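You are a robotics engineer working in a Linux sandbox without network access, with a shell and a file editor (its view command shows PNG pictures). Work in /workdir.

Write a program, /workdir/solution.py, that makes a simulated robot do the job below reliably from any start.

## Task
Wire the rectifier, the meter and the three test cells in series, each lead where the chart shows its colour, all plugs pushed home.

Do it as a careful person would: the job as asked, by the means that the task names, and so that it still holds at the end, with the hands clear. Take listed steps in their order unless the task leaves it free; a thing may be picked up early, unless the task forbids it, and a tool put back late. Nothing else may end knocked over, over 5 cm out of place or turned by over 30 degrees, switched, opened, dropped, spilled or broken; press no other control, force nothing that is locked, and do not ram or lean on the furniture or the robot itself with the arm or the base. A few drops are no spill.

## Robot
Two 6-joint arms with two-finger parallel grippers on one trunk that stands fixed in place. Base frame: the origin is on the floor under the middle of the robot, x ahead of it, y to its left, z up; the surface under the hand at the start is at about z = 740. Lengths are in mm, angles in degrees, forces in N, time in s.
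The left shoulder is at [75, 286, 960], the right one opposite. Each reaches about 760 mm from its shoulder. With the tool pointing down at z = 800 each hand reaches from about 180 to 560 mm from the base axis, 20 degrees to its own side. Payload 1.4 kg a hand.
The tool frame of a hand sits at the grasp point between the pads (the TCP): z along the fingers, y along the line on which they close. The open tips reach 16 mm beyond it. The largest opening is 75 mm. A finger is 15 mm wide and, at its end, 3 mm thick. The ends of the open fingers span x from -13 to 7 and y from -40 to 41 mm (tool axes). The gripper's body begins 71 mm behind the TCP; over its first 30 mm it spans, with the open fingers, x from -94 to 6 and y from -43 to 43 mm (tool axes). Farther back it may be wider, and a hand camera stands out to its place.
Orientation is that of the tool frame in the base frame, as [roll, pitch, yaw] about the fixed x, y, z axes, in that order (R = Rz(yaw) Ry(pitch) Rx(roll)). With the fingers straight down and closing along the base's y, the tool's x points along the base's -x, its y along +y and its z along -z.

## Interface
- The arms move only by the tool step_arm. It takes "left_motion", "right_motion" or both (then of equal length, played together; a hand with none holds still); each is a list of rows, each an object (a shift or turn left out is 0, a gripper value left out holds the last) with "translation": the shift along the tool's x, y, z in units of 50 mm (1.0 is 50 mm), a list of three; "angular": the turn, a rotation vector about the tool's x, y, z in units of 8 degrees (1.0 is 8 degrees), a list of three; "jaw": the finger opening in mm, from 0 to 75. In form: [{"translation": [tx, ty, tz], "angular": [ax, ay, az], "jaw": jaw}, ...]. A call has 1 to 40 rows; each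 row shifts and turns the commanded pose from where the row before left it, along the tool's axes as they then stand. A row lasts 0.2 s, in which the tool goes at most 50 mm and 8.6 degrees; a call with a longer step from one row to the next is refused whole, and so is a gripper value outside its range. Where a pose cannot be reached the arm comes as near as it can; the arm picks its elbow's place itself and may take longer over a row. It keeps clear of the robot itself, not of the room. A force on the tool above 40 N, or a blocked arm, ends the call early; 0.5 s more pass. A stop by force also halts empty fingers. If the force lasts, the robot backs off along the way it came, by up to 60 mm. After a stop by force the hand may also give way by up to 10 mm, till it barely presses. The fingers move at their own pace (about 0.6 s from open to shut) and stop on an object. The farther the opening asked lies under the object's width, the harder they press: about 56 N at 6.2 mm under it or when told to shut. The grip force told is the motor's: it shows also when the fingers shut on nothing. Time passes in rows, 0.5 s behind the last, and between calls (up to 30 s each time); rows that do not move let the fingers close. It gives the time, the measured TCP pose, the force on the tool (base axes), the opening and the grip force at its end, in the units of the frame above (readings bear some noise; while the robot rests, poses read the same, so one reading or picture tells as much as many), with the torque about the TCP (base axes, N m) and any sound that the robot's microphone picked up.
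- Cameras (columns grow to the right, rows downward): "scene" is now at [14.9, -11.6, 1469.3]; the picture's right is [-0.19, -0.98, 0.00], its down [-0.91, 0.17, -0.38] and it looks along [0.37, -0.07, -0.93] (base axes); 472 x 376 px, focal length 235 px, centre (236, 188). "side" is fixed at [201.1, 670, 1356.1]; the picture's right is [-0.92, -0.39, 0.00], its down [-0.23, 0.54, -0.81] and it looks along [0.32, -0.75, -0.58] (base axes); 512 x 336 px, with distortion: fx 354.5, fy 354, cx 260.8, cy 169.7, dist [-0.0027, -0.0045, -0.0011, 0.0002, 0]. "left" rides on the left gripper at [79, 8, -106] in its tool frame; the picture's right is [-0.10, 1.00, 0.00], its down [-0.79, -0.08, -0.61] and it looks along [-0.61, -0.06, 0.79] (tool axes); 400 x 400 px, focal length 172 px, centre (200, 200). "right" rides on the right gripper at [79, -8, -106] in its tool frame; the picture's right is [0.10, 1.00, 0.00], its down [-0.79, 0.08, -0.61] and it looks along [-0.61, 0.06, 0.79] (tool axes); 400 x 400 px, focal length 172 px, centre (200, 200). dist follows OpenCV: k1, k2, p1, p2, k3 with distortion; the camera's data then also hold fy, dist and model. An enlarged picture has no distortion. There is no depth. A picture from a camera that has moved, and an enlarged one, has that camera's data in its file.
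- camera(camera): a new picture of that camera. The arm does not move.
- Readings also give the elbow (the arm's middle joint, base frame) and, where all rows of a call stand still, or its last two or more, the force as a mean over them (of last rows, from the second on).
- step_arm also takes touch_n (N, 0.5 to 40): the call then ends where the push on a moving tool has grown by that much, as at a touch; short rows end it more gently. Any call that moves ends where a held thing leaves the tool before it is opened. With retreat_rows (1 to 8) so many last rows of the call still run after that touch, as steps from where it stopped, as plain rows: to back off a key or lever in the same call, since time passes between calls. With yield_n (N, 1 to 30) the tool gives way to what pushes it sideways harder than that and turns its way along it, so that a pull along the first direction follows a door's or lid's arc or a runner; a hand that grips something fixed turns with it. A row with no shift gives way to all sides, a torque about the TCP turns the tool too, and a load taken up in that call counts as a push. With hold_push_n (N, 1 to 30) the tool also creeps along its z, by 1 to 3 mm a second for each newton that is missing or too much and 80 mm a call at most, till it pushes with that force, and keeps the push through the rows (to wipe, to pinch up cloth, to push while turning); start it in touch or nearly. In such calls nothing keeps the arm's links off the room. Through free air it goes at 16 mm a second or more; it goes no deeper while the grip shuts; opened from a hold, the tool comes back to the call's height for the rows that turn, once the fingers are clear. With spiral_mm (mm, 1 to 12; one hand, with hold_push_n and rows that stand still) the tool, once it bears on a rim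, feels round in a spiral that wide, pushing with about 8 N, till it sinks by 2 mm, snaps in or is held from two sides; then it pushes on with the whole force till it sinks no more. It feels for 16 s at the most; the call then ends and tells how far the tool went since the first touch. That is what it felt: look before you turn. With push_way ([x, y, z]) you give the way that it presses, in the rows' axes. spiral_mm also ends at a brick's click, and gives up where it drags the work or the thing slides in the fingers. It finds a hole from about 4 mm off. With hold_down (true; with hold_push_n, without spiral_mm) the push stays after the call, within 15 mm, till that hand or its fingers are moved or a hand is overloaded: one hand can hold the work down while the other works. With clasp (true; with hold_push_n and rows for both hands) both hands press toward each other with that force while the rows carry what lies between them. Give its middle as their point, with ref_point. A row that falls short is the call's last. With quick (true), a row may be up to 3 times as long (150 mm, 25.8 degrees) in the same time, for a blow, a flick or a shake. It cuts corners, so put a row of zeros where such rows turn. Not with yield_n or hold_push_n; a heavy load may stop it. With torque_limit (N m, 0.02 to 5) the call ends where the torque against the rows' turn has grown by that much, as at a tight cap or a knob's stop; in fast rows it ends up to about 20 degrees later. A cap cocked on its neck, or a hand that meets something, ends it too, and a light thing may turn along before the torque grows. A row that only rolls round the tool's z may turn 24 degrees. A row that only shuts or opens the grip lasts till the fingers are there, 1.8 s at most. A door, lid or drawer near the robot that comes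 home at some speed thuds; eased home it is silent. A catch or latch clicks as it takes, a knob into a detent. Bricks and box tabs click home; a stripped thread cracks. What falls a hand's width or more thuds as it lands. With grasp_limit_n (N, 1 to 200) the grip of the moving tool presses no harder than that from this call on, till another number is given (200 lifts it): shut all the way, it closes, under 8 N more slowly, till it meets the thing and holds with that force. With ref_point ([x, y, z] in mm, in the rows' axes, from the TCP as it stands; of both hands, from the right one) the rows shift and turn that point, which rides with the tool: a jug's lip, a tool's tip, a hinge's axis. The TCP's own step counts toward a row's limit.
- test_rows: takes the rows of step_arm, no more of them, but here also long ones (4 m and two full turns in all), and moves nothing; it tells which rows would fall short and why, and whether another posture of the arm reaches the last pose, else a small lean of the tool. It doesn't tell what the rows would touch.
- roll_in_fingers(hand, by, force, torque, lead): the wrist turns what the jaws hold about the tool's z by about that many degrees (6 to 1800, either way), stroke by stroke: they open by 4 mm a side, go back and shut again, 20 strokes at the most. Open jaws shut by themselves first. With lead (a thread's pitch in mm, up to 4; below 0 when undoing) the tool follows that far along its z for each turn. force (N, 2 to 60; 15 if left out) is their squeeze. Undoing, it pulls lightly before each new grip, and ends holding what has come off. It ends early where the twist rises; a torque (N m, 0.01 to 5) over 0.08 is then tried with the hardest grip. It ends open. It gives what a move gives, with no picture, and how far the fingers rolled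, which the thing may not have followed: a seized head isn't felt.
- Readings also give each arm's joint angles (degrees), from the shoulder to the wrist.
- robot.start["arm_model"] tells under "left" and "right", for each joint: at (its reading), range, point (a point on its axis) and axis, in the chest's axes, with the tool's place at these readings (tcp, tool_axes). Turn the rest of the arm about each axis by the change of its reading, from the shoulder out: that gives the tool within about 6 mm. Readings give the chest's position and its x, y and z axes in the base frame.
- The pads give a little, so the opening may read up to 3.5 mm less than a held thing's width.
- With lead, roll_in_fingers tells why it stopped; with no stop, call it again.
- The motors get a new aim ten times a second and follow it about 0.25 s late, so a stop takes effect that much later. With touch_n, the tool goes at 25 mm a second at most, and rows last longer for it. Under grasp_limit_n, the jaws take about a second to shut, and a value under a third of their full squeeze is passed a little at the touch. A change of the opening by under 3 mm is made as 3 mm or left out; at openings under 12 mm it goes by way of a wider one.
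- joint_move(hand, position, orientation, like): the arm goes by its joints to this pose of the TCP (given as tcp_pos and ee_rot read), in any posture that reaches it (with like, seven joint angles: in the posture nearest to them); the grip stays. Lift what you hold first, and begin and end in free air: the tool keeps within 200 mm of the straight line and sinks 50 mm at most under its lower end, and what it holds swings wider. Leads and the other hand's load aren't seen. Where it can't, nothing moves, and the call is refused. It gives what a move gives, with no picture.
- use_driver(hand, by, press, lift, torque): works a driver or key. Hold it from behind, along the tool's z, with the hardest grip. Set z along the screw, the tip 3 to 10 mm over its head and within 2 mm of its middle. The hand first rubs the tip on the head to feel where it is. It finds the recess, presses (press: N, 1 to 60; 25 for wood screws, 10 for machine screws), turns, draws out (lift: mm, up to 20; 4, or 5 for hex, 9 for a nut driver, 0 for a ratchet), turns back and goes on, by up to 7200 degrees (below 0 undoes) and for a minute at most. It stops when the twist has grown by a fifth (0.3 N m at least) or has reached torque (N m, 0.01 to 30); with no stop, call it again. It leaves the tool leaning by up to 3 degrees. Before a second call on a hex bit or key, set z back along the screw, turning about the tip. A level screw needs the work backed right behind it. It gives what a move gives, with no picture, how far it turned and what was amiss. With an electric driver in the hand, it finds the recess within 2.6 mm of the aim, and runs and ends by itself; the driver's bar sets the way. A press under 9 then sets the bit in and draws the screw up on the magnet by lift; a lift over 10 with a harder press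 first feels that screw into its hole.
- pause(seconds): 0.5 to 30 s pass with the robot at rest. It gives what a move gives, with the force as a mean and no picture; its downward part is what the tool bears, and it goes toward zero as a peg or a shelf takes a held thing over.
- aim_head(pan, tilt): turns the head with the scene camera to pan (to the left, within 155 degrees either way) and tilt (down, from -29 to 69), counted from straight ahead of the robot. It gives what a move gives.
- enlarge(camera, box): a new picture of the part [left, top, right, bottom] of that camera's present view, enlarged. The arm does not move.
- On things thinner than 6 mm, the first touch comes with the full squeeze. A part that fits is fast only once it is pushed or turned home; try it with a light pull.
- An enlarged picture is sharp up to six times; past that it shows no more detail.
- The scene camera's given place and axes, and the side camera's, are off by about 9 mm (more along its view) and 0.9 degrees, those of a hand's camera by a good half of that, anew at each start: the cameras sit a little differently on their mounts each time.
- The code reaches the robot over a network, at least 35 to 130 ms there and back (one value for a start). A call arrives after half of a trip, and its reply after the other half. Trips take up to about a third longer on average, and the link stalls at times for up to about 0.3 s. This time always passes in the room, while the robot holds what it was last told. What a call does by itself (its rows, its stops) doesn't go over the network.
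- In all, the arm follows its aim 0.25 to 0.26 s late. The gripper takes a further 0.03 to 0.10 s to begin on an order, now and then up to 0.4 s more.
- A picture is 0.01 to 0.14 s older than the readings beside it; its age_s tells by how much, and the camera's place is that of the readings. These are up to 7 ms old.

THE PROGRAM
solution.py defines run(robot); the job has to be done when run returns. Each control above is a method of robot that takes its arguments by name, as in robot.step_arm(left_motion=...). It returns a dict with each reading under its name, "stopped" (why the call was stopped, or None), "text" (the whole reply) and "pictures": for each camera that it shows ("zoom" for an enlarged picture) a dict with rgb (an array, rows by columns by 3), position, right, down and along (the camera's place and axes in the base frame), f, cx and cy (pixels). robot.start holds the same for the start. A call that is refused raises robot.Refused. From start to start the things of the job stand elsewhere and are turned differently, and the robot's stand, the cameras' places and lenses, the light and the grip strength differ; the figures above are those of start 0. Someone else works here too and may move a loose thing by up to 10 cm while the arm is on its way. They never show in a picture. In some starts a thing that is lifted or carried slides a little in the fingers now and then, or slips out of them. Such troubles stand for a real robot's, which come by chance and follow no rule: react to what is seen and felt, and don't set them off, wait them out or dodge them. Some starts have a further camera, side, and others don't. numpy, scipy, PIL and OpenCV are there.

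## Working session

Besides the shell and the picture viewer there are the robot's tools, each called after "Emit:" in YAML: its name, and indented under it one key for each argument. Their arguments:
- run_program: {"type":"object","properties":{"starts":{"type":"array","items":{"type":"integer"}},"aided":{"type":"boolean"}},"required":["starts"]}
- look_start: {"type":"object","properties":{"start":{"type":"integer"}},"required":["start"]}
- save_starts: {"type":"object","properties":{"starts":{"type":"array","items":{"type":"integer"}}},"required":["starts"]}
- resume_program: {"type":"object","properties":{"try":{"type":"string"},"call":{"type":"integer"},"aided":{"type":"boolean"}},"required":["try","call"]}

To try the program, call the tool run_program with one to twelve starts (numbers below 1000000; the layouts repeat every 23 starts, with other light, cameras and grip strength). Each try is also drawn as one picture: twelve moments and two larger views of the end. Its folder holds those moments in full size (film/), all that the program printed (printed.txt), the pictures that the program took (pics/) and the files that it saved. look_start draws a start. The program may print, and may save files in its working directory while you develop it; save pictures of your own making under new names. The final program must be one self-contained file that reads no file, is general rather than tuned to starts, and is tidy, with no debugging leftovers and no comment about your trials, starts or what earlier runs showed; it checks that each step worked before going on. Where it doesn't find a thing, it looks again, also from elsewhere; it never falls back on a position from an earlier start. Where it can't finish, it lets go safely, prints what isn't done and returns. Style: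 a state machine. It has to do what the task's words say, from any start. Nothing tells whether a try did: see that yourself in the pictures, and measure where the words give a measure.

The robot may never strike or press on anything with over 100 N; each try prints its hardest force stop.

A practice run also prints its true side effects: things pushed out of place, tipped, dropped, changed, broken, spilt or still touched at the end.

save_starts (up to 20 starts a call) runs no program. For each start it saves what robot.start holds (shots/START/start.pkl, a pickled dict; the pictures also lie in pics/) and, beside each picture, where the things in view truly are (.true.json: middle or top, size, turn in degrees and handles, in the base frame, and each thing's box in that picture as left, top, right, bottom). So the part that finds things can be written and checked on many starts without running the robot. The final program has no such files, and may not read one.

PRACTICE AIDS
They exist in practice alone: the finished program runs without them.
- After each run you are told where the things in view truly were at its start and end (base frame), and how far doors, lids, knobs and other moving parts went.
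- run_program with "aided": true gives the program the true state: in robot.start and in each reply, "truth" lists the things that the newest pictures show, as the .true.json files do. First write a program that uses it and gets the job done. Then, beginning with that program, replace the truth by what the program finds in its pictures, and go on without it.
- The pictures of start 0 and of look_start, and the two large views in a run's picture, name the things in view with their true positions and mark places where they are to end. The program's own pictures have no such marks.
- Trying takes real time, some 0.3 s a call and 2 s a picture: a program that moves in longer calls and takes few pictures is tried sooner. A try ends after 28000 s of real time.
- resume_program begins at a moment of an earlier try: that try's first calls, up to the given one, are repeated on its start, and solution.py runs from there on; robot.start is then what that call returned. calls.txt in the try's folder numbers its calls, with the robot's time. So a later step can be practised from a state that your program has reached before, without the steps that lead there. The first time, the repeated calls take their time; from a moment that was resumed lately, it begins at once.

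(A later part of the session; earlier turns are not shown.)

```bash
cd /workdir && ls && wc -l src/* *.py
```

```text
base.py
dev.py
kin.py
mont.py
off.py
pics
reach.py
runs
shots
show12.py
show12b.py
solution.py
src
start0
t1.py
t2.py
t3.py
t4.py
t5.py
t6.py
t7.py
v
  156 src/a_geometry.py
  340 src/b_vision.py
   56 base.py
   21 dev.py
   20 kin.py
   16 mont.py
   24 off.py
   27 reach.py
    5 show12.py
    8 show12b.py
   81 solution.py
   13 t1.py
   12 t2.py
   10 t3.py
   46 t4.py
   20 t5.py
    8 t6.py
    9 t7.py
  872 total
```

```bash
cd /workdir && cat src/a_geometry.py src/b_vision.py
```

```text
"""Wires the rectifier, the meter and the three test cells in series, as the chart shows.

The head camera finds the sockets, reads the chart and surveys the leads. The hand cameras guide
each grasp and steer each pin into its hole. A plug counts as home once it has snapped in and is
seen in its socket. Lengths are in mm, angles in degrees and forces in N unless noted.
"""
import itertools
from dataclasses import dataclass, replace

import cv2
import numpy as np
from scipy.optimize import least_squares, linear_sum_assignment
from scipy.spatial.transform import Rotation

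UP = np.array([0.0, 0.0, 1.0])
TABLE_Z = 740.0

# The sockets, from left to right: their names, the colour of their discs, their spacing.
SOCKET_NAMES = ("rectifier -", "rectifier +", "meter IN", "meter OUT", "cell A +", "cell A -",
                "cell B +", "cell B -", "cell C +", "cell C -")
SOCKET_DISCS = ("black", "red", "grey", "grey", "red", "black", "red", "black", "red", "black")
SOCKET_SPACING = np.array([0.0, 70, 175, 235, 345, 405, 485, 545, 625, 685])
SOCKET_Z = TABLE_Z + 40
DISC_RADIUS = 9.0
HOLE_RADIUS = 2.2

# A plug, measured back from the tip of its pin, and a short lead's U.
COLOURS = ("red", "yellow", "green", "blue", "black")
BODY_FRONT, BODY_REAR, SLEEVE_END = 18.0, 56.0, 70.0
BODY_RADIUS = 6.35
LYING_HEIGHT = 5.7
HOME_DEPTH = 16.0
LEAD_WIDTH = 82.0

# One finger's outline as the hand camera sees it: tool x, distance from the pad's plane, tool z.
FINGER = np.array([[-35, 0.3, -30], [-12.8, 0, 9.5], [-5.2, 0, 16], [6, 0, 16.3], [6, 3.1, 16.3],
                   [6, 7.2, -8.4], [6, 18.1, -35]])


class Trouble(Exception):
    """A step did not work out."""


# ---------------------------------------------------------------------------------- geometry

def bearing(yaw):
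    """The level unit vector at this angle from the base's x."""
    return np.array([np.cos(np.radians(yaw)), np.sin(np.radians(yaw)), 0.0])


def wrapped(angle):
    return (angle + 180.0) % 360.0 - 180.0


def unit(vectors):
    return vectors / np.linalg.norm(vectors, axis=-1, keepdims=True)


def orthonormal(columns):
    u, _, v = np.linalg.svd(np.array(columns, float).T)
    return u @ v


def tool_axes(yaw, tilt):
    """The tool's axes with the fingers pointing down and leaning by tilt toward yaw."""
    return Rotation.from_euler("ZY", [yaw, -tilt], degrees=True).as_matrix() @ np.diag([-1.0, 1, -1])


@dataclass
class Pose:
    place: np.ndarray
    axes: np.ndarray

    def world(self, points):
        return self.place + np.asarray(points, float) @ self.axes.T

    def local(self, points):
        return (np.asarray(points, float) - self.place) @ self.axes

    def shifted(self, by):
        return Pose(self.place + by, self.axes)

    def turn_to(self, other):
        """The rotation vector (radians, own axes) that leads to the other pose."""
        return Rotation.from_matrix(self.axes.T @ other.axes).as_rotvec()

    @property
    def tilt(self):
        return np.degrees(np.arctan2(-self.axes[2, 0], -self.axes[2, 2]))


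@dataclass
class Row:
    """The line of sockets: its left end, the way into the holes, and how it seems to slope."""
    start: np.ndarray
    yaw: float
    slope: float = 0.0

    @property
    def inward(self):
        return bearing(self.yaw)

    @property
    def rightward(self):
        return bearing(self.yaw - 90)

    def point(self, along, depth=0.0, z=None):
        """The point so far to the right of the first socket and so far behind the panels."""
        point = self.start + along * (self.rightward + self.slope * UP) + depth * self.inward
        return point if z is None else np.array([point[0], point[1], z])

    def measure(self, points):
        """The reverse of point: (along, depth)."""
        offset = np.asarray(points, float) - self.start
        return offset @ self.rightward, offset @ self.inward

    def holes(self):
        return np.array([self.point(along) for along in SOCKET_SPACING])


@dataclass
class Plug:
    """A plug that lies level."""
    colour: str
    middle: np.ndarray
    yaw: float
    score: float = 0.0

    def point(self, behind_tip):
        return self.middle + ((BODY_FRONT + BODY_REAR) / 2 - behind_tip) * bearing(self.yaw)


@dataclass
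class Grip:
    """How a plug sits in a hand: its tip in tool axes, and the tool tilt at which it is level."""
    colour: str
    tip: np.ndarray
    tilt: float
    roll: float = 0.0

    @property
    def frame(self):
        """The plug's own axes (forward, left, up) in the tool's, placed at the tip."""
        return Pose(self.tip, tool_axes(0, self.tilt).T)


def plug_rings(roll):
    """Points round a plug in its own axes: of the six-sided body, the sleeve and the cord's end."""
    def ring(behind_tip, radius, corners):
        angles = np.radians(roll + np.arange(corners) * 360 / corners)
        return np.c_[np.full(corners, -behind_tip), radius * np.cos(angles), radius * np.sin(angles)]
    return (np.vstack([ring(BODY_FRONT, BODY_RADIUS, 6), ring(BODY_REAR, BODY_RADIUS, 6)]),
            np.vstack([ring(BODY_REAR, 4.4, 12), ring(SLEEVE_END, 3.0, 12)]),
            np.vstack([ring(SLEEVE_END, 3.6, 12), ring(SLEEVE_END + 6, 4.5, 12)]))


# ---------------------------------------------------------------------------------- pictures

class View:
    """A picture, the camera that took it, and which of its pixels are not hidden by the hand."""

    def __init__(self, picture):
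        self.rgb = np.asarray(picture["rgb"], np.float32)
        self.camera = Pose(np.array(picture["position"], float),
                           orthonormal([picture["right"], picture["down"], picture["along"]]))
        self.focal = picture["f"]
        self.centre = np.array([picture["cx"], picture["cy"]]) - 0.5
        self.clear = np.ones(self.rgb.shape[:2], np.float32)
        self.tool = None

    def pixel(self, points):
        local = self.camera.local(points)
        return local[..., :2] / np.maximum(local[..., 2:], 1.0) * self.focal + self.centre

    def hide(self, outline, margin):
        """Marks a polygon, widened by so many pixels, as hidden."""
        corners = [np.int32(np.round(outline))]
        cv2.fillPoly(self.clear, corners, 0)
        cv2.polylines(self.clear, corners, True, 0, max(1, int(round(2 * margin))))

    def box(self, points):
        """The part of the picture, of the picture's own shape, that holds these points."""
        pixels = self.pixel(points) + 0.5
        size = np.array(self.rgb.shape[1::-1], float)
        half = size / 2 * np.clip((np.ptp(pixels, axis=0) / size).max(), 1 / 6, 1)
        middle = np.clip((pixels.min(0) + pixels.max(0)) / 2, half, size - half)
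        return [int(round(edge)) for edge in (*(middle - half), *(middle + half))]


class Sheet:
    """A flat piece of the world, redrawn true to scale from pictures of one camera."""

    def __init__(self, views, middle, across, down, size, step):
        self.eye, self.step = views[0].camera.place, step
        self.middle, self.span = np.asarray(middle, float), np.array([across, down])
        half = np.ceil(np.asarray(size) / 2 / step).astype(int)
        self.centre = half.astype(float)
        grid = self.place(np.stack(np.meshgrid(np.arange(2 * half[0] + 1), np.arange(2 * half[1] + 1)), -1))
        self.rgb = np.zeros(grid.shape, np.float32)
        self.clear = np.zeros(grid.shape[:2], np.float32)
        for view in views:
            where = view.pixel(grid).astype(np.float32)
            rgb = cv2.remap(view.rgb, where, None, cv2.INTER_LINEAR, borderMode=cv2.BORDER_REPLICATE)
            clear = cv2.remap(view.clear, where, None, cv2.INTER_LINEAR) > 0.99
            both = clear & (self.clear > 0)
            if both.sum() > 200:
                rgb *= np.median((self.rgb[both] + 4) / (rgb[both] + 4), axis=0)
            fresh = self.clear == 0
            self.rgb[fresh], self.clear[fresh] = rgb[fresh], clear[fresh]

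    def place(self, cells):
        return self.middle + (np.asarray(cells) - self.centre) @ self.span * self.step

    def cell(self, points):
        """Where on the sheet the camera sees these points."""
        normal = np.cross(*self.span)
        rays = np.asarray(points, float) - self.eye
        met = self.eye + rays * ((self.middle - self.eye) @ normal / (rays @ normal))[..., None]
        return (met - self.middle) @ self.span.T / self.step + self.centre


def blurred(image, sigma):
    return cv2.GaussianBlur(image, (0, 0), sigma)


def disc(radius):
    size = 2 * int(round(radius)) + 1
    return cv2.getStructuringElement(cv2.MORPH_ELLIPSE, (size, size))


def tint(rgb, colour):
    """Rises by about one from the surroundings to a thing of this colour."""
    red, green, blue = np.moveaxis(np.log(rgb + 8), -1, 0)
    if colour == "grey":
        return (red - blue) / 0.6
    if colour == "black":
        brightest = np.maximum(np.maximum(red, green), blue)
        vividness = brightest - np.minimum(np.minimum(red, green), blue)
        return -brightest / 0.6 - 3 * np.clip(vividness - 0.5, 0, 0.5)
    excess = {"red": lambda: red - green - 0.40,
              "yellow": lambda: np.minimum(red, green) - blue - 0.34,
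              "green": lambda: green - np.maximum(red, blue) - 0.12,
              "blue": lambda: blue - np.maximum(red, green) - 0.10}[colour]()
    return np.clip(excess / 0.45, 0, 1)


def stain(sheet, colour):
    """Between 0 and 1: how much each cell looks like a plug or cord of this colour."""
    image = tint(blurred(sheet.rgb, 0.7), colour)
    if colour == "black":
        around = cv2.morphologyEx(image, cv2.MORPH_OPEN, disc(11 / sheet.step))
        vivid = sum(tint(sheet.rgb, other) for other in COLOURS if other != colour)
        image = np.clip(image - around - 0.25 - 2 * vivid, 0, 1)
    return image * sheet.clear


def edges(sheet, colour, sigma):
    """The slopes (across, down) toward this colour, of about unit size at any clear edge."""
    cells = sigma / sheet.step
    image = blurred(tint(blurred(sheet.rgb, 0.7), colour), cells)
    slopes = np.stack(np.gradient(image)[::-1]) * (cells / 0.4)
    clear = cv2.erode(sheet.clear, disc(cells))
    return (slopes / np.sqrt((slopes ** 2).sum(0) + 0.4 ** 2) * clear).astype(np.float32)


def ring_contrast(image, clear, inner, outer, scale, spokes=24):
    """For each cell as a middle: how much the inner circle exceeds the outer, and the share seen."""
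    total, seen = np.zeros_like(image), np.zeros_like(image)
    both = np.dstack([image, clear])
    for angle in np.arange(spokes) * 2 * np.pi / spokes:
        near, far = (cv2.warpAffine(both, np.array([[1, 0, -r * np.cos(angle)], [0, 1, -r * np.sin(angle)]]),
                                    image.shape[::-1]) for r in (inner, outer))
        visible = near[..., 1] * far[..., 1]
        step = near[..., 0] - far[..., 0]
        total += visible * step / (np.abs(step) + scale)
        seen += visible
    return total / spokes, seen / spokes


def disc_scores(sheet, colour, blur):
    """How well a socket's disc of this colour fits round each cell, and the share of its rim seen."""
    image = blurred(tint(sheet.rgb, colour), blur / sheet.step)
    return ring_contrast(image, sheet.clear, (DISC_RADIUS - 1.3 * blur) / sheet.step,
                         (DISC_RADIUS + 1.3 * blur) / sheet.step, 0.3, 24 if blur > 0.6 else 48)


def peak(image, around=None, reach=0):
    """The highest value (within reach of a cell, if given) and where it lies, between the cells."""
    low = np.zeros(2, int)
    if around is not None:
        low = np.clip(np.round(around - reach).astype(int), 0, np.array(image.shape[::-1]) - 1)
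        image = image[low[1]:low[1] + int(2 * reach) + 1, low[0]:low[0] + int(2 * reach) + 1]
    row, column = np.unravel_index(np.argmax(image), image.shape)
    cell = np.array([column, row], float)
    for k, (line, at) in enumerate(((image[row], column), (image[:, column], row))):
        if 0 < at < len(line) - 1:
            bend = 2 * line[at] - line[at - 1] - line[at + 1]
            cell[k] += (line[at + 1] - line[at - 1]) / (2 * bend + 1e-9)
    return float(image[row, column]), cell + low


def match_row(scores, offsets, scales, slopes):
    """Slides a row of marks, each with its own scores, over a sheet. Gives the best mean and cells."""
    height, width = scores[0].shape
    pad = int(np.abs(offsets).max() * max(scales)) + 2
    padded = [np.pad(cv2.dilate(score, disc(2)), pad) for score in scores]
    best = (-np.inf, None)
    for scale, slope in itertools.product(scales, slopes):
        shifts = np.round(np.outer(offsets * scale, [1, slope])).astype(int)
        total = sum(score[pad + y:pad + y + height, pad + x:pad + x + width]
                    for score, (x, y) in zip(padded, shifts))
        value, cell = peak(total)
        if value / len(scores) > best[0]:
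            best = (value / len(scores), cell + shifts)
    return best


# ---------------------------------------------------------------------------------- finding things

def find_row(views, guess, about, depths, size, least):
    """Finds the sockets near a guessed row, starting from the place so far along it.

    Gives the row as this camera sees it, or None unless at least so many sockets show.
    """
    best = (0.0,)
    for depth in depths:
        sheet = Sheet(views, guess.point(about, depth), guess.rightward, -UP, size, 1.0)
        by_colour = {colour: disc_scores(sheet, colour, 1.0)[0] for colour in set(SOCKET_DISCS)}
        scores = [np.maximum(by_colour[colour] - 0.2, 0) for colour in SOCKET_DISCS]
        value, cells = match_row(scores, SOCKET_SPACING - about, np.arange(0.91, 1.095, 0.015),
                                 np.arange(-0.12, 0.125, 0.015))
        if value > best[0]:
            best = (value, sheet, scores, cells)
    if best[0] == 0:
        return None
    _, sheet, scores, cells = best
    marks = [peak(score, cell, 6) for score, cell in zip(scores, cells)]
    found = [k for k, (value, _) in enumerate(marks) if value > 0.22]
    if len(found) < least:
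        return None
    rays = unit(sheet.place([marks[k][1] for k in found]) - sheet.eye)

    def misfit(x):
        offsets = Row(x[:3], x[3], x[4]).holes()[found] - sheet.eye
        return np.r_[np.cross(rays, offsets).ravel(), 0.03 * (x[3] - guess.yaw)]

    fit = least_squares(misfit, np.r_[guess.start, guess.yaw, 0.0], loss="soft_l1", f_scale=0.5)
    misses = np.linalg.norm(fit.fun[:-1].reshape(-1, 3), axis=1)
    log("row", found, np.array([m[0] for m in marks]), fit.x, misses)  # dev
    return Row(fit.x[:3], fit.x[3], fit.x[4]) if (misses < 2.5).sum() >= least else None


def read_wiring(view, row):
    """Reads the chart behind the row: for each colour the two sockets it joins, or None."""
    middle = SOCKET_SPACING[-1] / 2
    sheet = Sheet([view], row.point(middle, 190, TABLE_Z + 270), row.rightward, -UP, (760, 320), 1.2)
    light = blurred(np.log(sheet.rgb.max(axis=2) + 8), 0.7)
    inside = ring_contrast(light, sheet.clear, 2.0, 5.7, 0.15)[0]
    outside = -ring_contrast(light, sheet.clear, 5.7, 9.0, 0.15)[0]
    rings = np.maximum(np.minimum(inside, outside), 0)
    value, cells = match_row([rings] * len(SOCKET_NAMES), (SOCKET_SPACING - middle) / sheet.step,
                             np.arange(0.54, 0.76, 0.007), np.arange(-0.08, 0.085, 0.01))
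    paper = np.median(cv2.getRectSubPix(sheet.rgb, (200, 100), tuple(cells.mean(axis=0))), axis=(0, 1))
    fits = np.zeros((len(cells), len(COLOURS)))
    for k, cell in enumerate(cells):
        patch = cv2.getRectSubPix(sheet.rgb, (15, 9), tuple(cell + [0, 33 / sheet.step])).mean(axis=0)
        line = patch[np.argmin(patch.min(axis=1))] * 150 / paper
        fits[k, :-1] = [tint(line, colour) for colour in COLOURS[:-1]]
        fits[k, -1] = np.clip(2 - line.max() / 60, 0, 1) * (1 - fits[k].max())
    _, slots = linear_sum_assignment(np.repeat(fits, 2, axis=1), maximize=True)
    log("chart", value, fits[np.arange(len(cells)), slots // 2], np.sort(fits, 1)[:, -2].max(), slots // 2)  # dev
    if value < 0.2 or fits[np.arange(len(cells)), slots // 2].min() < 0.3:
        return None
    return {colour: tuple(int(k) for k in np.flatnonzero(slots // 2 == n)) for n, colour in enumerate(COLOURS)}


def outline_scores(sheet, slopes, frame, roll, reach):
    """How well the outline of a plug with these axes fits, for each shift on the sheet within reach."""
    shapes = [sheet.cell(frame.world(points)) for points in plug_rings(roll)]
    low = np.floor(np.vstack(shapes).min(axis=0)).astype(int) - 3
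    size = np.ceil(np.vstack(shapes).max(axis=0)).astype(int) + 4 - low
    plug, cord = np.zeros(size[::-1], np.uint8), np.zeros(size[::-1], np.uint8)
    for image, shape in zip((plug, plug, cord), shapes):
        hull = cv2.convexHull(np.int32(np.round((shape - low + 0.5) * 4 - 0.5)))
        fine = cv2.fillConvexPoly(np.zeros(4 * size[::-1], np.uint8), hull, 255)
        np.maximum(image, cv2.resize(fine, tuple(size), interpolation=cv2.INTER_AREA), out=image)
    normals = np.stack(np.gradient(plug.astype(np.float32))[::-1]) * (cord == 0)
    reach = np.round(np.asarray(reach) / sheet.step).astype(int)
    window = np.array([[1, 0, reach[0] - low[0]], [0, 1, reach[1] - low[1]]], float)
    total = sum(cv2.matchTemplate(cv2.warpAffine(slope, window, tuple(size + 2 * reach)), normal, cv2.TM_CCORR)
                for slope, normal in zip(slopes, normals))
    shifts = np.stack(np.meshgrid(*(np.arange(-n, n + 1) * sheet.step for n in reach)), -1)
    return total / np.hypot(*normals).sum(), shifts


def fit_plug(sheet, slopes, guess, reach, turn, pull=0.0):
    """The level plug that fits best within reach and turn of a guess; pull favours the guess."""
    best = replace(guess, score=-np.inf)
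    for yaws in (np.arange(-turn, turn + 1, 6.0), np.arange(-3, 4, 1.5)):
        around = best
        for yaw in around.yaw + yaws:
            frame = Pose(replace(around, yaw=yaw).point(0), np.c_[bearing(yaw), bearing(yaw + 90), UP])
            scores, shifts = outline_scores(sheet, slopes, frame, 0, (reach, reach))
            away = np.linalg.norm(around.middle - guess.middle + shifts @ sheet.span, axis=-1)
            score, cell = peak(scores - pull * (away + abs(wrapped(yaw - guess.yaw))))
            if score > best.score:
                shift = shifts[0, 0] + cell * sheet.step
                best = Plug(guess.colour, around.middle + shift @ sheet.span, wrapped(yaw), score)
        reach = 3
    return best


def find_plugs(sheet, colour, allowed):
    """All plugs of a colour that lie on the allowed cells of a sheet, the surest first."""
    filled = cv2.morphologyEx(stain(sheet, colour), cv2.MORPH_CLOSE, disc(2.5 / sheet.step))
    bulk = blurred(cv2.erode(filled, disc(3 / sheet.step)), 5 / sheet.step) * allowed
    slopes = edges(sheet, colour, 1.0)
    plugs = []
    for _ in range(8):
        value, cell = peak(bulk)
        if value < 0.03:
            break
        cv2.circle(bulk, tuple(np.int32(cell)), int(15 / sheet.step), 0, -1)
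        plugs.append(fit_plug(sheet, slopes, Plug(colour, sheet.place(cell), 0.0), 14, 177))
    distinct = []
    for plug in sorted(plugs, key=lambda plug: -plug.score):
        if all(np.linalg.norm(plug.middle - other.middle) > 10 for other in distinct):
            distinct.append(plug)
    return distinct


def finger_outlines(opening, points=FINGER):
    return [(points + [0, opening / 2, 0]) * [1, side, 1] for side in (1, -1)]


def find_camera_shift(shots):
    """How far a hand camera sits from its given place (tool axes), from (view, opening) pairs."""
    counts = (8, 4, 4, 3, 12, 10)
    points = np.vstack([np.linspace(a, b, n + 2)[1:-1] for a, b, n in zip(FINGER, FINGER[1:], counts)])
    ahead = points + 0.1 * np.repeat(unit(np.diff(FINGER, axis=0)), counts, axis=0)
    best = np.zeros(3)
    for spacing, steps, width in ((2.0, 9, 1.6), (0.8, 3, 0.7), (0.3, 3, 0.4)):
        shifts = best + spacing * np.array(list(itertools.product(range(-steps, steps + 1), repeat=3)))
        scores = np.zeros(len(shifts))
        for view, opening in shots:
            light = blurred(np.log(view.rgb.max(axis=2) + 8), 1.0)
            for side, here, there in zip((1, -1), finger_outlines(opening, points), finger_outlines(opening, ahead)):
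                pixels = view.pixel(view.tool.world(here - shifts[:, None]))
                along = unit(view.pixel(view.tool.world(there - shifts[:, None])) - pixels)
                outward = along[..., ::-1] * [side, -side] * width * view.focal / 140
                outer, inner = (cv2.remap(light, np.float32(pixels + sign * outward), None, cv2.INTER_LINEAR,
                                          borderMode=cv2.BORDER_REPLICATE) for sign in (1, -1))
                scores += np.tanh((outer - inner) / 0.5).mean(axis=1) / (2 * len(shots))
        best = shifts[np.argmax(scores)]
    log("camera", best, scores.max())  # dev
    return best if scores.max() > 0.2 else None


def fit_grip(view, grip, reach, turn):
    """Refits a held plug, within so much of a slide and a turn. Gives the grip and its score."""
    best = (-np.inf, grip)
    forward, left, up = (view.tool.axes @ grip.frame.axes).T
    sheet = Sheet([view], view.tool.world(grip.tip) - 10 * up, left, -up, (40, 50 + 2 * reach), 0.2)
    slopes = edges(sheet, grip.colour, 0.35)
    for tilts in (np.arange(-turn, turn + 1, 2.0), np.arange(-1.5, 2, 0.75)):
        around = best[1]
        for tilt, roll in itertools.product(around.tilt + tilts, (0, 30)):
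            trial = replace(around, tilt=tilt, roll=roll)
            pinch = np.array([-38.0, 0, 0])
            trial.tip = trial.tip + around.frame.world(pinch) - trial.frame.world(pinch)
            frame = Pose(view.tool.world(trial.tip), view.tool.axes @ trial.frame.axes)
            scores, shifts = outline_scores(sheet, slopes, frame, roll, (2, reach))
            score, cell = peak(scores - 0.002 * (np.linalg.norm(shifts, axis=-1) + abs(tilt - grip.tilt)))
            if score > best[0]:
                shift = (shifts[0, 0] + cell * sheet.step) @ sheet.span
                best = (score, replace(trial, tip=trial.tip + shift @ view.tool.axes))
        reach = 1.5
    return best[1], best[0]


def find_hole(view, grip, guess, yaw, colour, reach):
    """Finds a socket's hole, seen past the held plug, within reach of a guess. None if it is hidden."""
    for points in plug_rings(grip.roll):
        pixels = view.pixel(view.tool.world(grip.frame.world(points)))
        view.hide(cv2.convexHull(np.float32(pixels))[:, 0], 0.5 * view.focal / 155)
    size = 2 * (reach + DISC_RADIUS + 2)
    sheet = Sheet([view], guess, bearing(yaw - 90), -UP, (size, size), 0.2)
    rim, rim_seen = disc_scores(sheet, colour, 0.45)
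    light = blurred(np.log(sheet.rgb.max(axis=2) + 8), 0.25 / sheet.step)
    hole, hole_seen = ring_contrast(-light, sheet.clear, (HOLE_RADIUS - 0.5) / sheet.step,
                                    (HOLE_RADIUS + 0.45) / sheet.step, 0.3)
    score, cell = peak(rim - 0.3 * rim_seen + 0.3 * (hole - 0.3 * hole_seen), sheet.centre, reach / sheet.step)
    snap("hole", sheet, [(cell, DISC_RADIUS / sheet.step), (cell, HOLE_RADIUS / sheet.step), (sheet.cell(view.tool.world(grip.tip)), 2)], "%.3f" % score)  # dev
    return sheet.place(cell) if score > 0.03 else None
```

```bash
cd /workdir && cat base.py kin.py dev.py t7.py t4.py mont.py solution.py; ls runs; ls shots | head -30
```

```text
import numpy as np, cv2, time, json, pickle
from scipy.spatial.transform import Rotation as Rot
np.set_printoptions(precision=1,suppress=True,linewidth=200)
def rpy(a): return Rot.from_euler('xyz',a,degrees=True).as_matrix()
def toolR(yaw,tilt):
    return Rot.from_euler('z',yaw,degrees=True).as_matrix()@Rot.from_euler('y',-tilt,degrees=True).as_matrix()@np.diag([-1.,1,-1])
class Arm:
    def __init__(s,robot,name):
        s.robot=robot;s.n=name;s.r=robot.start
        s.p,s.R=s.meas()
    def meas(s):
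        return np.array(s.r[s.n+'_tcp_pos']),rpy(s.r[s.n+'_ee_rot'])
    def rows(s,p,R,step=30,jaw=None):
        p=np.array(p,float)
        rv=Rot.from_matrix(s.R.T@R).as_rotvec()
        n=int(max(1,np.ceil(np.linalg.norm(p-s.p)/step),np.ceil(np.degrees(np.linalg.norm(rv))/7)))
        out=[];Rk=s.R
        for k in range(n):
            row={'translation':list(Rk.T@(p-s.p)/n/50),'angular':list(np.degrees(rv)/n/8)}
            if jaw is not None: row['jaw']=jaw
            out.append(row);Rk=Rk@Rot.from_rotvec(rv/n).as_matrix()
        return out
    def go(s,p,R=None,step=30,jaw=None,**kw):
        R=s.R if R is None else R
        t=time.time()
        s.r=s.robot.step_arm(**{s.n+'_motion':s.rows(p,R,step,jaw)},**kw)
        s.p=np.array(p,float);s.R=R
        s.show(time.time()-t)
        return s.r
    def show(s,t=0):
        mp,mR=s.meas()
        print(s.n,'t',s.r['time'],'cmd',s.p,'err',mp-s.p,'rerr',np.degrees(Rot.from_matrix(mR@s.R.T).as_rotvec()),'F',s.r[s.n+'_ft_force'],'w',s.r[s.n+'_gripper_width'],s.r[s.n+'_finger_force'],'J',s.r[s.n+'_joint angles'],'stop',s.r['stopped'],list(s.r.get('pictures',{})),'%.1fs'%t)
def plugs(r,col): return [t for t in r.get('truth',[]) if t['name']==col+' plug']
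def still(n,jaw=None): return [dict(translation=[0,0,0],angular=[0,0,0],**({} if jaw is None else {'jaw':jaw})) for _ in range(n)]
import numpy as np
from scipy.spatial.transform import Rotation as Rot
IDX=[0,1,3,4,5,6]
class Kin:
    def __init__(s,m):
        s.q0=np.radians(np.array(m['at'])[IDX]);s.pt=np.array(m['point'])[IDX]+[0,0,960];s.ax=np.array(m['axis'])[IDX];s.ax/=np.linalg.norm(s.ax,axis=1)[:,None]
        s.tcp=np.array(m['tcp'])+[0,0,960];u,_,v=np.linalg.svd(np.array(m['tool_axes']).T);s.R=u@v
    def fk(s,q):
        R=np.eye(3);t=np.zeros(3);ax=[];pt=[]
        for j in range(6):
            ax.append(R@s.ax[j]);pt.append(R@s.pt[j]+t)
            Q=Rot.from_rotvec(s.ax[j]*(q[j]-s.q0[j])).as_matrix()
            t=t+R@(s.pt[j]-Q@s.pt[j]);R=R@Q
        p=R@s.tcp+t;ax=np.array(ax)
        return p,R@s.R,np.vstack([np.cross(ax,p-np.array(pt)).T,ax.T])
    def ik(s,p,R,q):
        q=q.copy()
        for _ in range(8):
            a,b,J=s.fk(q);q+=np.linalg.solve(J,np.r_[p-a,Rot.from_matrix(R@b.T).as_rotvec()])
        return q
KP=np.array([80,70,80,10.5,10,10.])
LOG=open('log.txt','a',buffering=1) if False else None
import numpy as np
from scipy.spatial.transform import Rotation as Rot
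IDX=[0,1,3,4,5,6]
class Kin:
    def __init__(s,m):
        s.q0=np.radians(np.array(m['at'])[IDX]);s.pt=np.array(m['point'])[IDX]+[0,0,960];s.ax=np.array(m['axis'])[IDX];s.ax/=np.linalg.norm(s.ax,axis=1)[:,None]
        s.tcp=np.array(m['tcp'])+[0,0,960];u,_,v=np.linalg.svd(np.array(m['tool_axes']).T);s.R=u@v
    def fk(s,q):
        R=np.eye(3);t=np.zeros(3);ax=[];pt=[]
        for j in range(6):
            ax.append(R@s.ax[j]);pt.append(R@s.pt[j]+t)
            Q=Rot.from_rotvec(s.ax[j]*(q[j]-s.q0[j])).as_matrix()
            t=t+R@(s.pt[j]-Q@s.pt[j]);R=R@Q
        p=R@s.tcp+t;ax=np.array(ax)
        return p,R@s.R,np.vstack([np.cross(ax,p-np.array(pt)).T,ax.T])
    def ik(s,p,R,q):
        q=q.copy()
        for _ in range(8):
            a,b,J=s.fk(q);q+=np.linalg.solve(J,np.r_[p-a,Rot.from_matrix(R@b.T).as_rotvec()])
        return q
# ---- dev helpers
import pickle, time, os
np.set_printoptions(precision=2, suppress=True, linewidth=220)
LOG=[None]; SNAPS=[]
def fmt(a):
    if isinstance(a,(float,np.floating)): return '%.2f'%a
    return str(a)
def log(*a):
    if LOG[0] is not False: print(*[fmt(x) for x in a],file=LOG[0])
def snap(tag,sheet,circles=(),text='',polys=()):
    im=np.clip(sheet.rgb,0,255);im=(255*(im/max(60,np.percentile(im,99.5))).clip(0,1)**.8).astype(np.uint8).copy()
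    im[sheet.clear==0]=im[sheet.clear==0]*0.6+np.array([40,0,40])
    k=240/max(im.shape[:2]) if max(im.shape[:2])<500 else 1
    im=cv2.resize(im,None,fx=k,fy=k)
    for c,r in circles: cv2.circle(im,tuple(np.int32(((np.asarray(c)+.5)*k-.5)*16)),int(r*k*16),(0,255,255),1,cv2.LINE_AA,4)
    for p in polys: cv2.polylines(im,[cv2.convexHull(np.int32(((p+.5)*k-.5)*16))],True,(0,255,255),1,cv2.LINE_AA,4)
    cv2.putText(im,'%d %s %s'%(len(SNAPS),tag,text),(2,12),0,.4,(255,255,0),1)
    SNAPS.append((tag,im))
def plug_polys(sheet,plug):
    f=Pose(plug.point(0),np.c_[bearing(plug.yaw),bearing(plug.yaw+90),UP])
    return [sheet.cell(f.world(p)) for p in plug_rings(0)[:2]]
exec(open('src/a_geometry.py').read()+open('src/b_vision.py').read()+open('dev.py').read())
from mont import mont
import glob,sys
for d in sorted(glob.glob('runs/014_*'))+sorted(glob.glob('runs/012_*')):
    L,am,T=pickle.load(open(d+'/log.pkl','rb'));t=time.time()
    views=[View(L[i][3]) for i in (1,2,3)]
    print(d)
    row=find_row(views,Row(np.array([520.,260,SOCKET_Z]),0.),342,(-70,0,70),(1150,200),8);t1=time.time()
    w=read_wiring(View(L[4][3]),row);print(w,'%.1f %.1f'%(t1-t,time.time()-t1))
import pickle,json
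from off import *
from base import rpy
from mont import mont
from scipy.optimize import minimize
from scipy.ndimage import map_coordinates
def toolview(d,side,start):
    p=np.array(start[side+'_tcp_pos']);R=rpy(start[side+'_ee_rot']);c0=C(start['pictures'][side])
    c=C(d);c.p=R.T@(c0.p-p);c.R=R.T@c0.R;return c
if __name__=='__main__':
  st=pickle.load(open('shots/0/start.pkl','rb'))
  data=[]
  for s in range(100,112):
    log,am,T=pickle.load(open(f'runs/014_start{s}/log.pkl','rb'))
    for side,i in(('left',5),('right',7)):
        data.append([(toolview(log[i+k][3],side,st),w,cv2.GaussianBlur(np.log(log[i+k][3]['rgb'].max(2)+8.),(0,0),1.)) for k,w in((0,60),(1,20))])
  print(data[0][0][0].p,data[1][0][0].p)
  def outline(m):
    return np.array([[m[0],0,-30],[m[1],0,m[2]],[m[3],0,16],[6,0,16],[6,m[4],16],[6,m[5],m[6]],[6,m[7],-35]])
  NS=[14,4,4,3,12,12]
  def score(d,m,t,delta):
    o=outline(m);P=np.vstack([o[k]+(o[k+1]-o[k])*((np.arange(n)+.5)/n)[:,None] for k,n in enumerate(NS)]);D=np.repeat(np.diff(o,axis=0),NS,0);D/=np.linalg.norm(D,axis=1)[:,None]
    tot=0
    for c,w,V in d:
        for s in(1,-1):
            Q=(P+[0,w/2,0])*[1,s,1]-t;u=c.proj(Q);g=c.proj(Q+D*[1,s,1]*.1)-u;g/=np.linalg.norm(g,axis=1)[:,None];n=np.c_[g[:,1],-g[:,0]]*s
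            a=map_coordinates(V,(u+n*delta-.5).T[::-1],order=1,mode='nearest');b=map_coordinates(V,(u-n*delta-.5).T[::-1],order=1,mode='nearest')
            tot+=np.tanh((a-b)/.5).mean()
    return tot/4
  m=np.array([-50,-9,11,-5,2.5,8,-5,28.]);ts=[]
  import itertools
  for d in data:
    t=max((np.array(t,float) for t in itertools.product(range(-9,10,3),range(-9,10,2),range(-9,10,3))),key=lambda t:score(d,m,t,7))
    ts.append(t)
  for delta in(6,4,2.5,1.5,1.5):
    ts=[minimize(lambda t:-score(d,m,t,delta),t,method='Nelder-Mead',options=dict(initial_simplex=t+np.r_[np.zeros((1,3)),np.eye(3)],xatol=.05,fatol=1e-3)).x for d,t in zip(data,ts)]
    m=minimize(lambda m:-np.mean([score(d,m,t,delta) for d,t in zip(data[::2]+data[1::4],ts[::2]+ts[1::4])]),m,method='Nelder-Mead',options=dict(initial_simplex=m+np.r_[np.zeros((1,8)),np.eye(8)*1.5],xatol=.1,fatol=1e-3,maxfev=250)).x
    print(delta,m,np.mean(ts,0),np.std(ts,0),np.array([score(d,m,t,delta) for d,t in zip(data,ts)]))
  print(np.array(ts).T)
  ims=[]
  for d,t in list(zip(data,ts))[:6]:
    for c,w,V in d:
        im=(255*(c.im/255.)**.6).astype(np.uint8)
        for s in(1,-1): cv2.polylines(im,[np.int32((c.proj((outline(m)+[0,w/2,0])*[1,s,1]-t)-.5)*16)],False,(255,0,0),1,cv2.LINE_AA,4)
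        ims.append(im)
  mont(ims,'v/a.png',4,1.2)
import sys
from PIL import Image, ImageDraw
def mont(files,out,cols=3,scale=1.0,labels=None):
    ims=[Image.open(f).convert('RGB') if isinstance(f,str) else Image.fromarray(f) for f in files]
    ims=[i.resize((int(i.width*scale),int(i.height*scale)),Image.LANCZOS) for i in ims]
    w=max(i.width for i in ims);h=max(i.height for i in ims)
    rows=(len(ims)+cols-1)//cols
    M=Image.new('RGB',(w*cols,h*rows))
    d=ImageDraw.Draw(M)
    for k,i in enumerate(ims):
        M.paste(i,((k%cols)*w,(k//cols)*h))
        t=labels[k] if labels else (files[k][-28:] if isinstance(files[k],str) else str(k))
        d.text(((k%cols)*w+3,(k//cols)*h+3),t,fill=(255,255,0))
    M.save(out)
if __name__=='__main__':
    mont(sys.argv[4:],sys.argv[1],int(sys.argv[2]),float(sys.argv[3]))
import numpy as np, cv2, time, json, pickle
from scipy.spatial.transform import Rotation as Rot
np.set_printoptions(precision=1,suppress=True,linewidth=200)
def rpy(a): return Rot.from_euler('xyz',a,degrees=True).as_matrix()
def toolR(yaw,tilt):
    return Rot.from_euler('z',yaw,degrees=True).as_matrix()@Rot.from_euler('y',-tilt,degrees=True).as_matrix()@np.diag([-1.,1,-1])
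class Arm:
    def __init__(s,robot,name):
        s.robot=robot;s.n=name;s.r=robot.start
        s.p,s.R=s.meas()
    def meas(s):
        return np.array(s.r[s.n+'_tcp_pos']),rpy(s.r[s.n+'_ee_rot'])
    def rows(s,p,R,step=30,jaw=None):
        p=np.array(p,float)
        rv=Rot.from_matrix(s.R.T@R).as_rotvec()
        n=int(max(1,np.ceil(np.linalg.norm(p-s.p)/step),np.ceil(np.degrees(np.linalg.norm(rv))/7)))
        out=[];Rk=s.R
        for k in range(n):
            row={'translation':list(Rk.T@(p-s.p)/n/50),'angular':list(np.degrees(rv)/n/8)}
            if jaw is not None: row['jaw']=jaw
            out.append(row);Rk=Rk@Rot.from_rotvec(rv/n).as_matrix()
        return out
    def go(s,p,R=None,step=30,jaw=None,**kw):
        R=s.R if R is None else R
        t=time.time()
        s.r=s.robot.step_arm(**{s.n+'_motion':s.rows(p,R,step,jaw)},**kw)
        s.p=np.array(p,float);s.R=R
        s.show(time.time()-t)
        return s.r
    def show(s,t=0):
        mp,mR=s.meas()
        print(s.n,'t',s.r['time'],'cmd',s.p,'err',mp-s.p,'rerr',np.degrees(Rot.from_matrix(mR@s.R.T).as_rotvec()),'F',s.r[s.n+'_ft_force'],'w',s.r[s.n+'_gripper_width'],s.r[s.n+'_finger_force'],'J',s.r[s.n+'_joint angles'],'stop',s.r['stopped'],list(s.r.get('pictures',{})),'%.1fs'%t)
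def plugs(r,col): return [t for t in r.get('truth',[]) if t['name']==col+' plug']
def still(n,jaw=None): return [dict(translation=[0,0,0],angular=[0,0,0],**({} if jaw is None else {'jaw':jaw})) for _ in range(n)]
import numpy as np
from scipy.spatial.transform import Rotation as Rot
IDX=[0,1,3,4,5,6]
class Kin:
    def __init__(s,m):
        s.q0=np.radians(np.array(m['at'])[IDX]);s.pt=np.array(m['point'])[IDX]+[0,0,960];s.ax=np.array(m['axis'])[IDX];s.ax/=np.linalg.norm(s.ax,axis=1)[:,None]
        s.tcp=np.array(m['tcp'])+[0,0,960];u,_,v=np.linalg.svd(np.array(m['tool_axes']).T);s.R=u@v
    def fk(s,q):
        R=np.eye(3);t=np.zeros(3);ax=[];pt=[]
        for j in range(6):
            ax.append(R@s.ax[j]);pt.append(R@s.pt[j]+t)
            Q=Rot.from_rotvec(s.ax[j]*(q[j]-s.q0[j])).as_matrix()
            t=t+R@(s.pt[j]-Q@s.pt[j]);R=R@Q
        p=R@s.tcp+t;ax=np.array(ax)
        return p,R@s.R,np.vstack([np.cross(ax,p-np.array(pt)).T,ax.T])
    def ik(s,p,R,q):
        q=q.copy()
        for _ in range(8):
            a,b,J=s.fk(q);q+=np.linalg.solve(J,np.r_[p-a,Rot.from_matrix(R@b.T).as_rotvec()])
        return q
KP=np.array([80,70,80,10.5,10,10.])
LOG=open('log.txt','a',buffering=1) if False else None
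def run(robot):
    L=Arm(robot,'left');R=Arm(robot,'right');Arm.show=lambda s,t=0:None
    f=open('log.txt','w',buffering=1)
    L.go([270,450,1000],toolR(0,0));R.go([250,-470,1000],toolR(0,0))
    robot.aim_head(pan=-8,tilt=56)
    log=[]
    def shot(cam,box=None):
        r=robot.enlarge(camera=cam,box=box) if box else robot.camera(camera=cam)
        log.append((cam,box,{k:v for k,v in r.items() if k!='pictures'},list(r['pictures'].values())[0]))
        return r
    r=shot('scene');c=r['pictures']['scene']
    Rc=np.array([c['right'],c['down'],c['along']]).T
    def box(P,half):
        q=(np.array(P)-c['position'])@Rc;u=q[:2]/q[2]*c['f']+[c['cx'],c['cy']];h=half*c['f']/q[2]
        return [int(u[0]-h),int(u[1]-h*.8),int(u[0]+h),int(u[1]+h*.8)]
    for y in(290,-80,-450): shot('scene',box([430,y,750],270))
    shot('scene',box([720,-80,1020],330))
    for A,s in((L,1),(R,-1)):
        A.go([340,s*300,900],toolR(0,20),jaw=60);shot(A.n,[140,130,260,250]);A.go(A.p,jaw=20);A.go(A.p);shot(A.n,[140,130,260,250])
    pickle.dump((log,robot.start['arm_model'],robot.start['truth']),open('log.pkl','wb'))
    for p,yaw,tilt in(([239,413,758],41,38),([306,273,758],29,38),([540,0,792],0,38),([540,-60,792],0,38),([450,-70,758],-26,38),([400,200,758],150,38),([400,200,1075],0,38)):
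        rv=Rot.from_matrix(L.R.T@toolR(yaw,tilt)).as_rotvec()
        t=time.time()
        r=robot.test_rows(left_motion=[dict(translation=list(L.R.T@(np.array(p)-L.p)/50),angular=list(np.degrees(rv)/8))])
        print(p,yaw,tilt,time.time()-t,{k:v for k,v in r.items() if k!='truth'},file=f)
002_start1
004_start0
005_start0
006_start0
007_start0
008_start11
008_start3
009_start0
009_start23
010_start0
011_start0
012_start17
012_start20
012_start22
012_start3
012_start5
012_start9
013_start0
014_start100
014_start101
014_start102
014_start103
014_start104
014_start105
014_start106
014_start107
014_start108
014_start109
014_start110
014_start111
0
1
10
11
12
13
14
15
16
17
18
19
2
20
21
22
23
24
3
4
5
6
7
8
9
```

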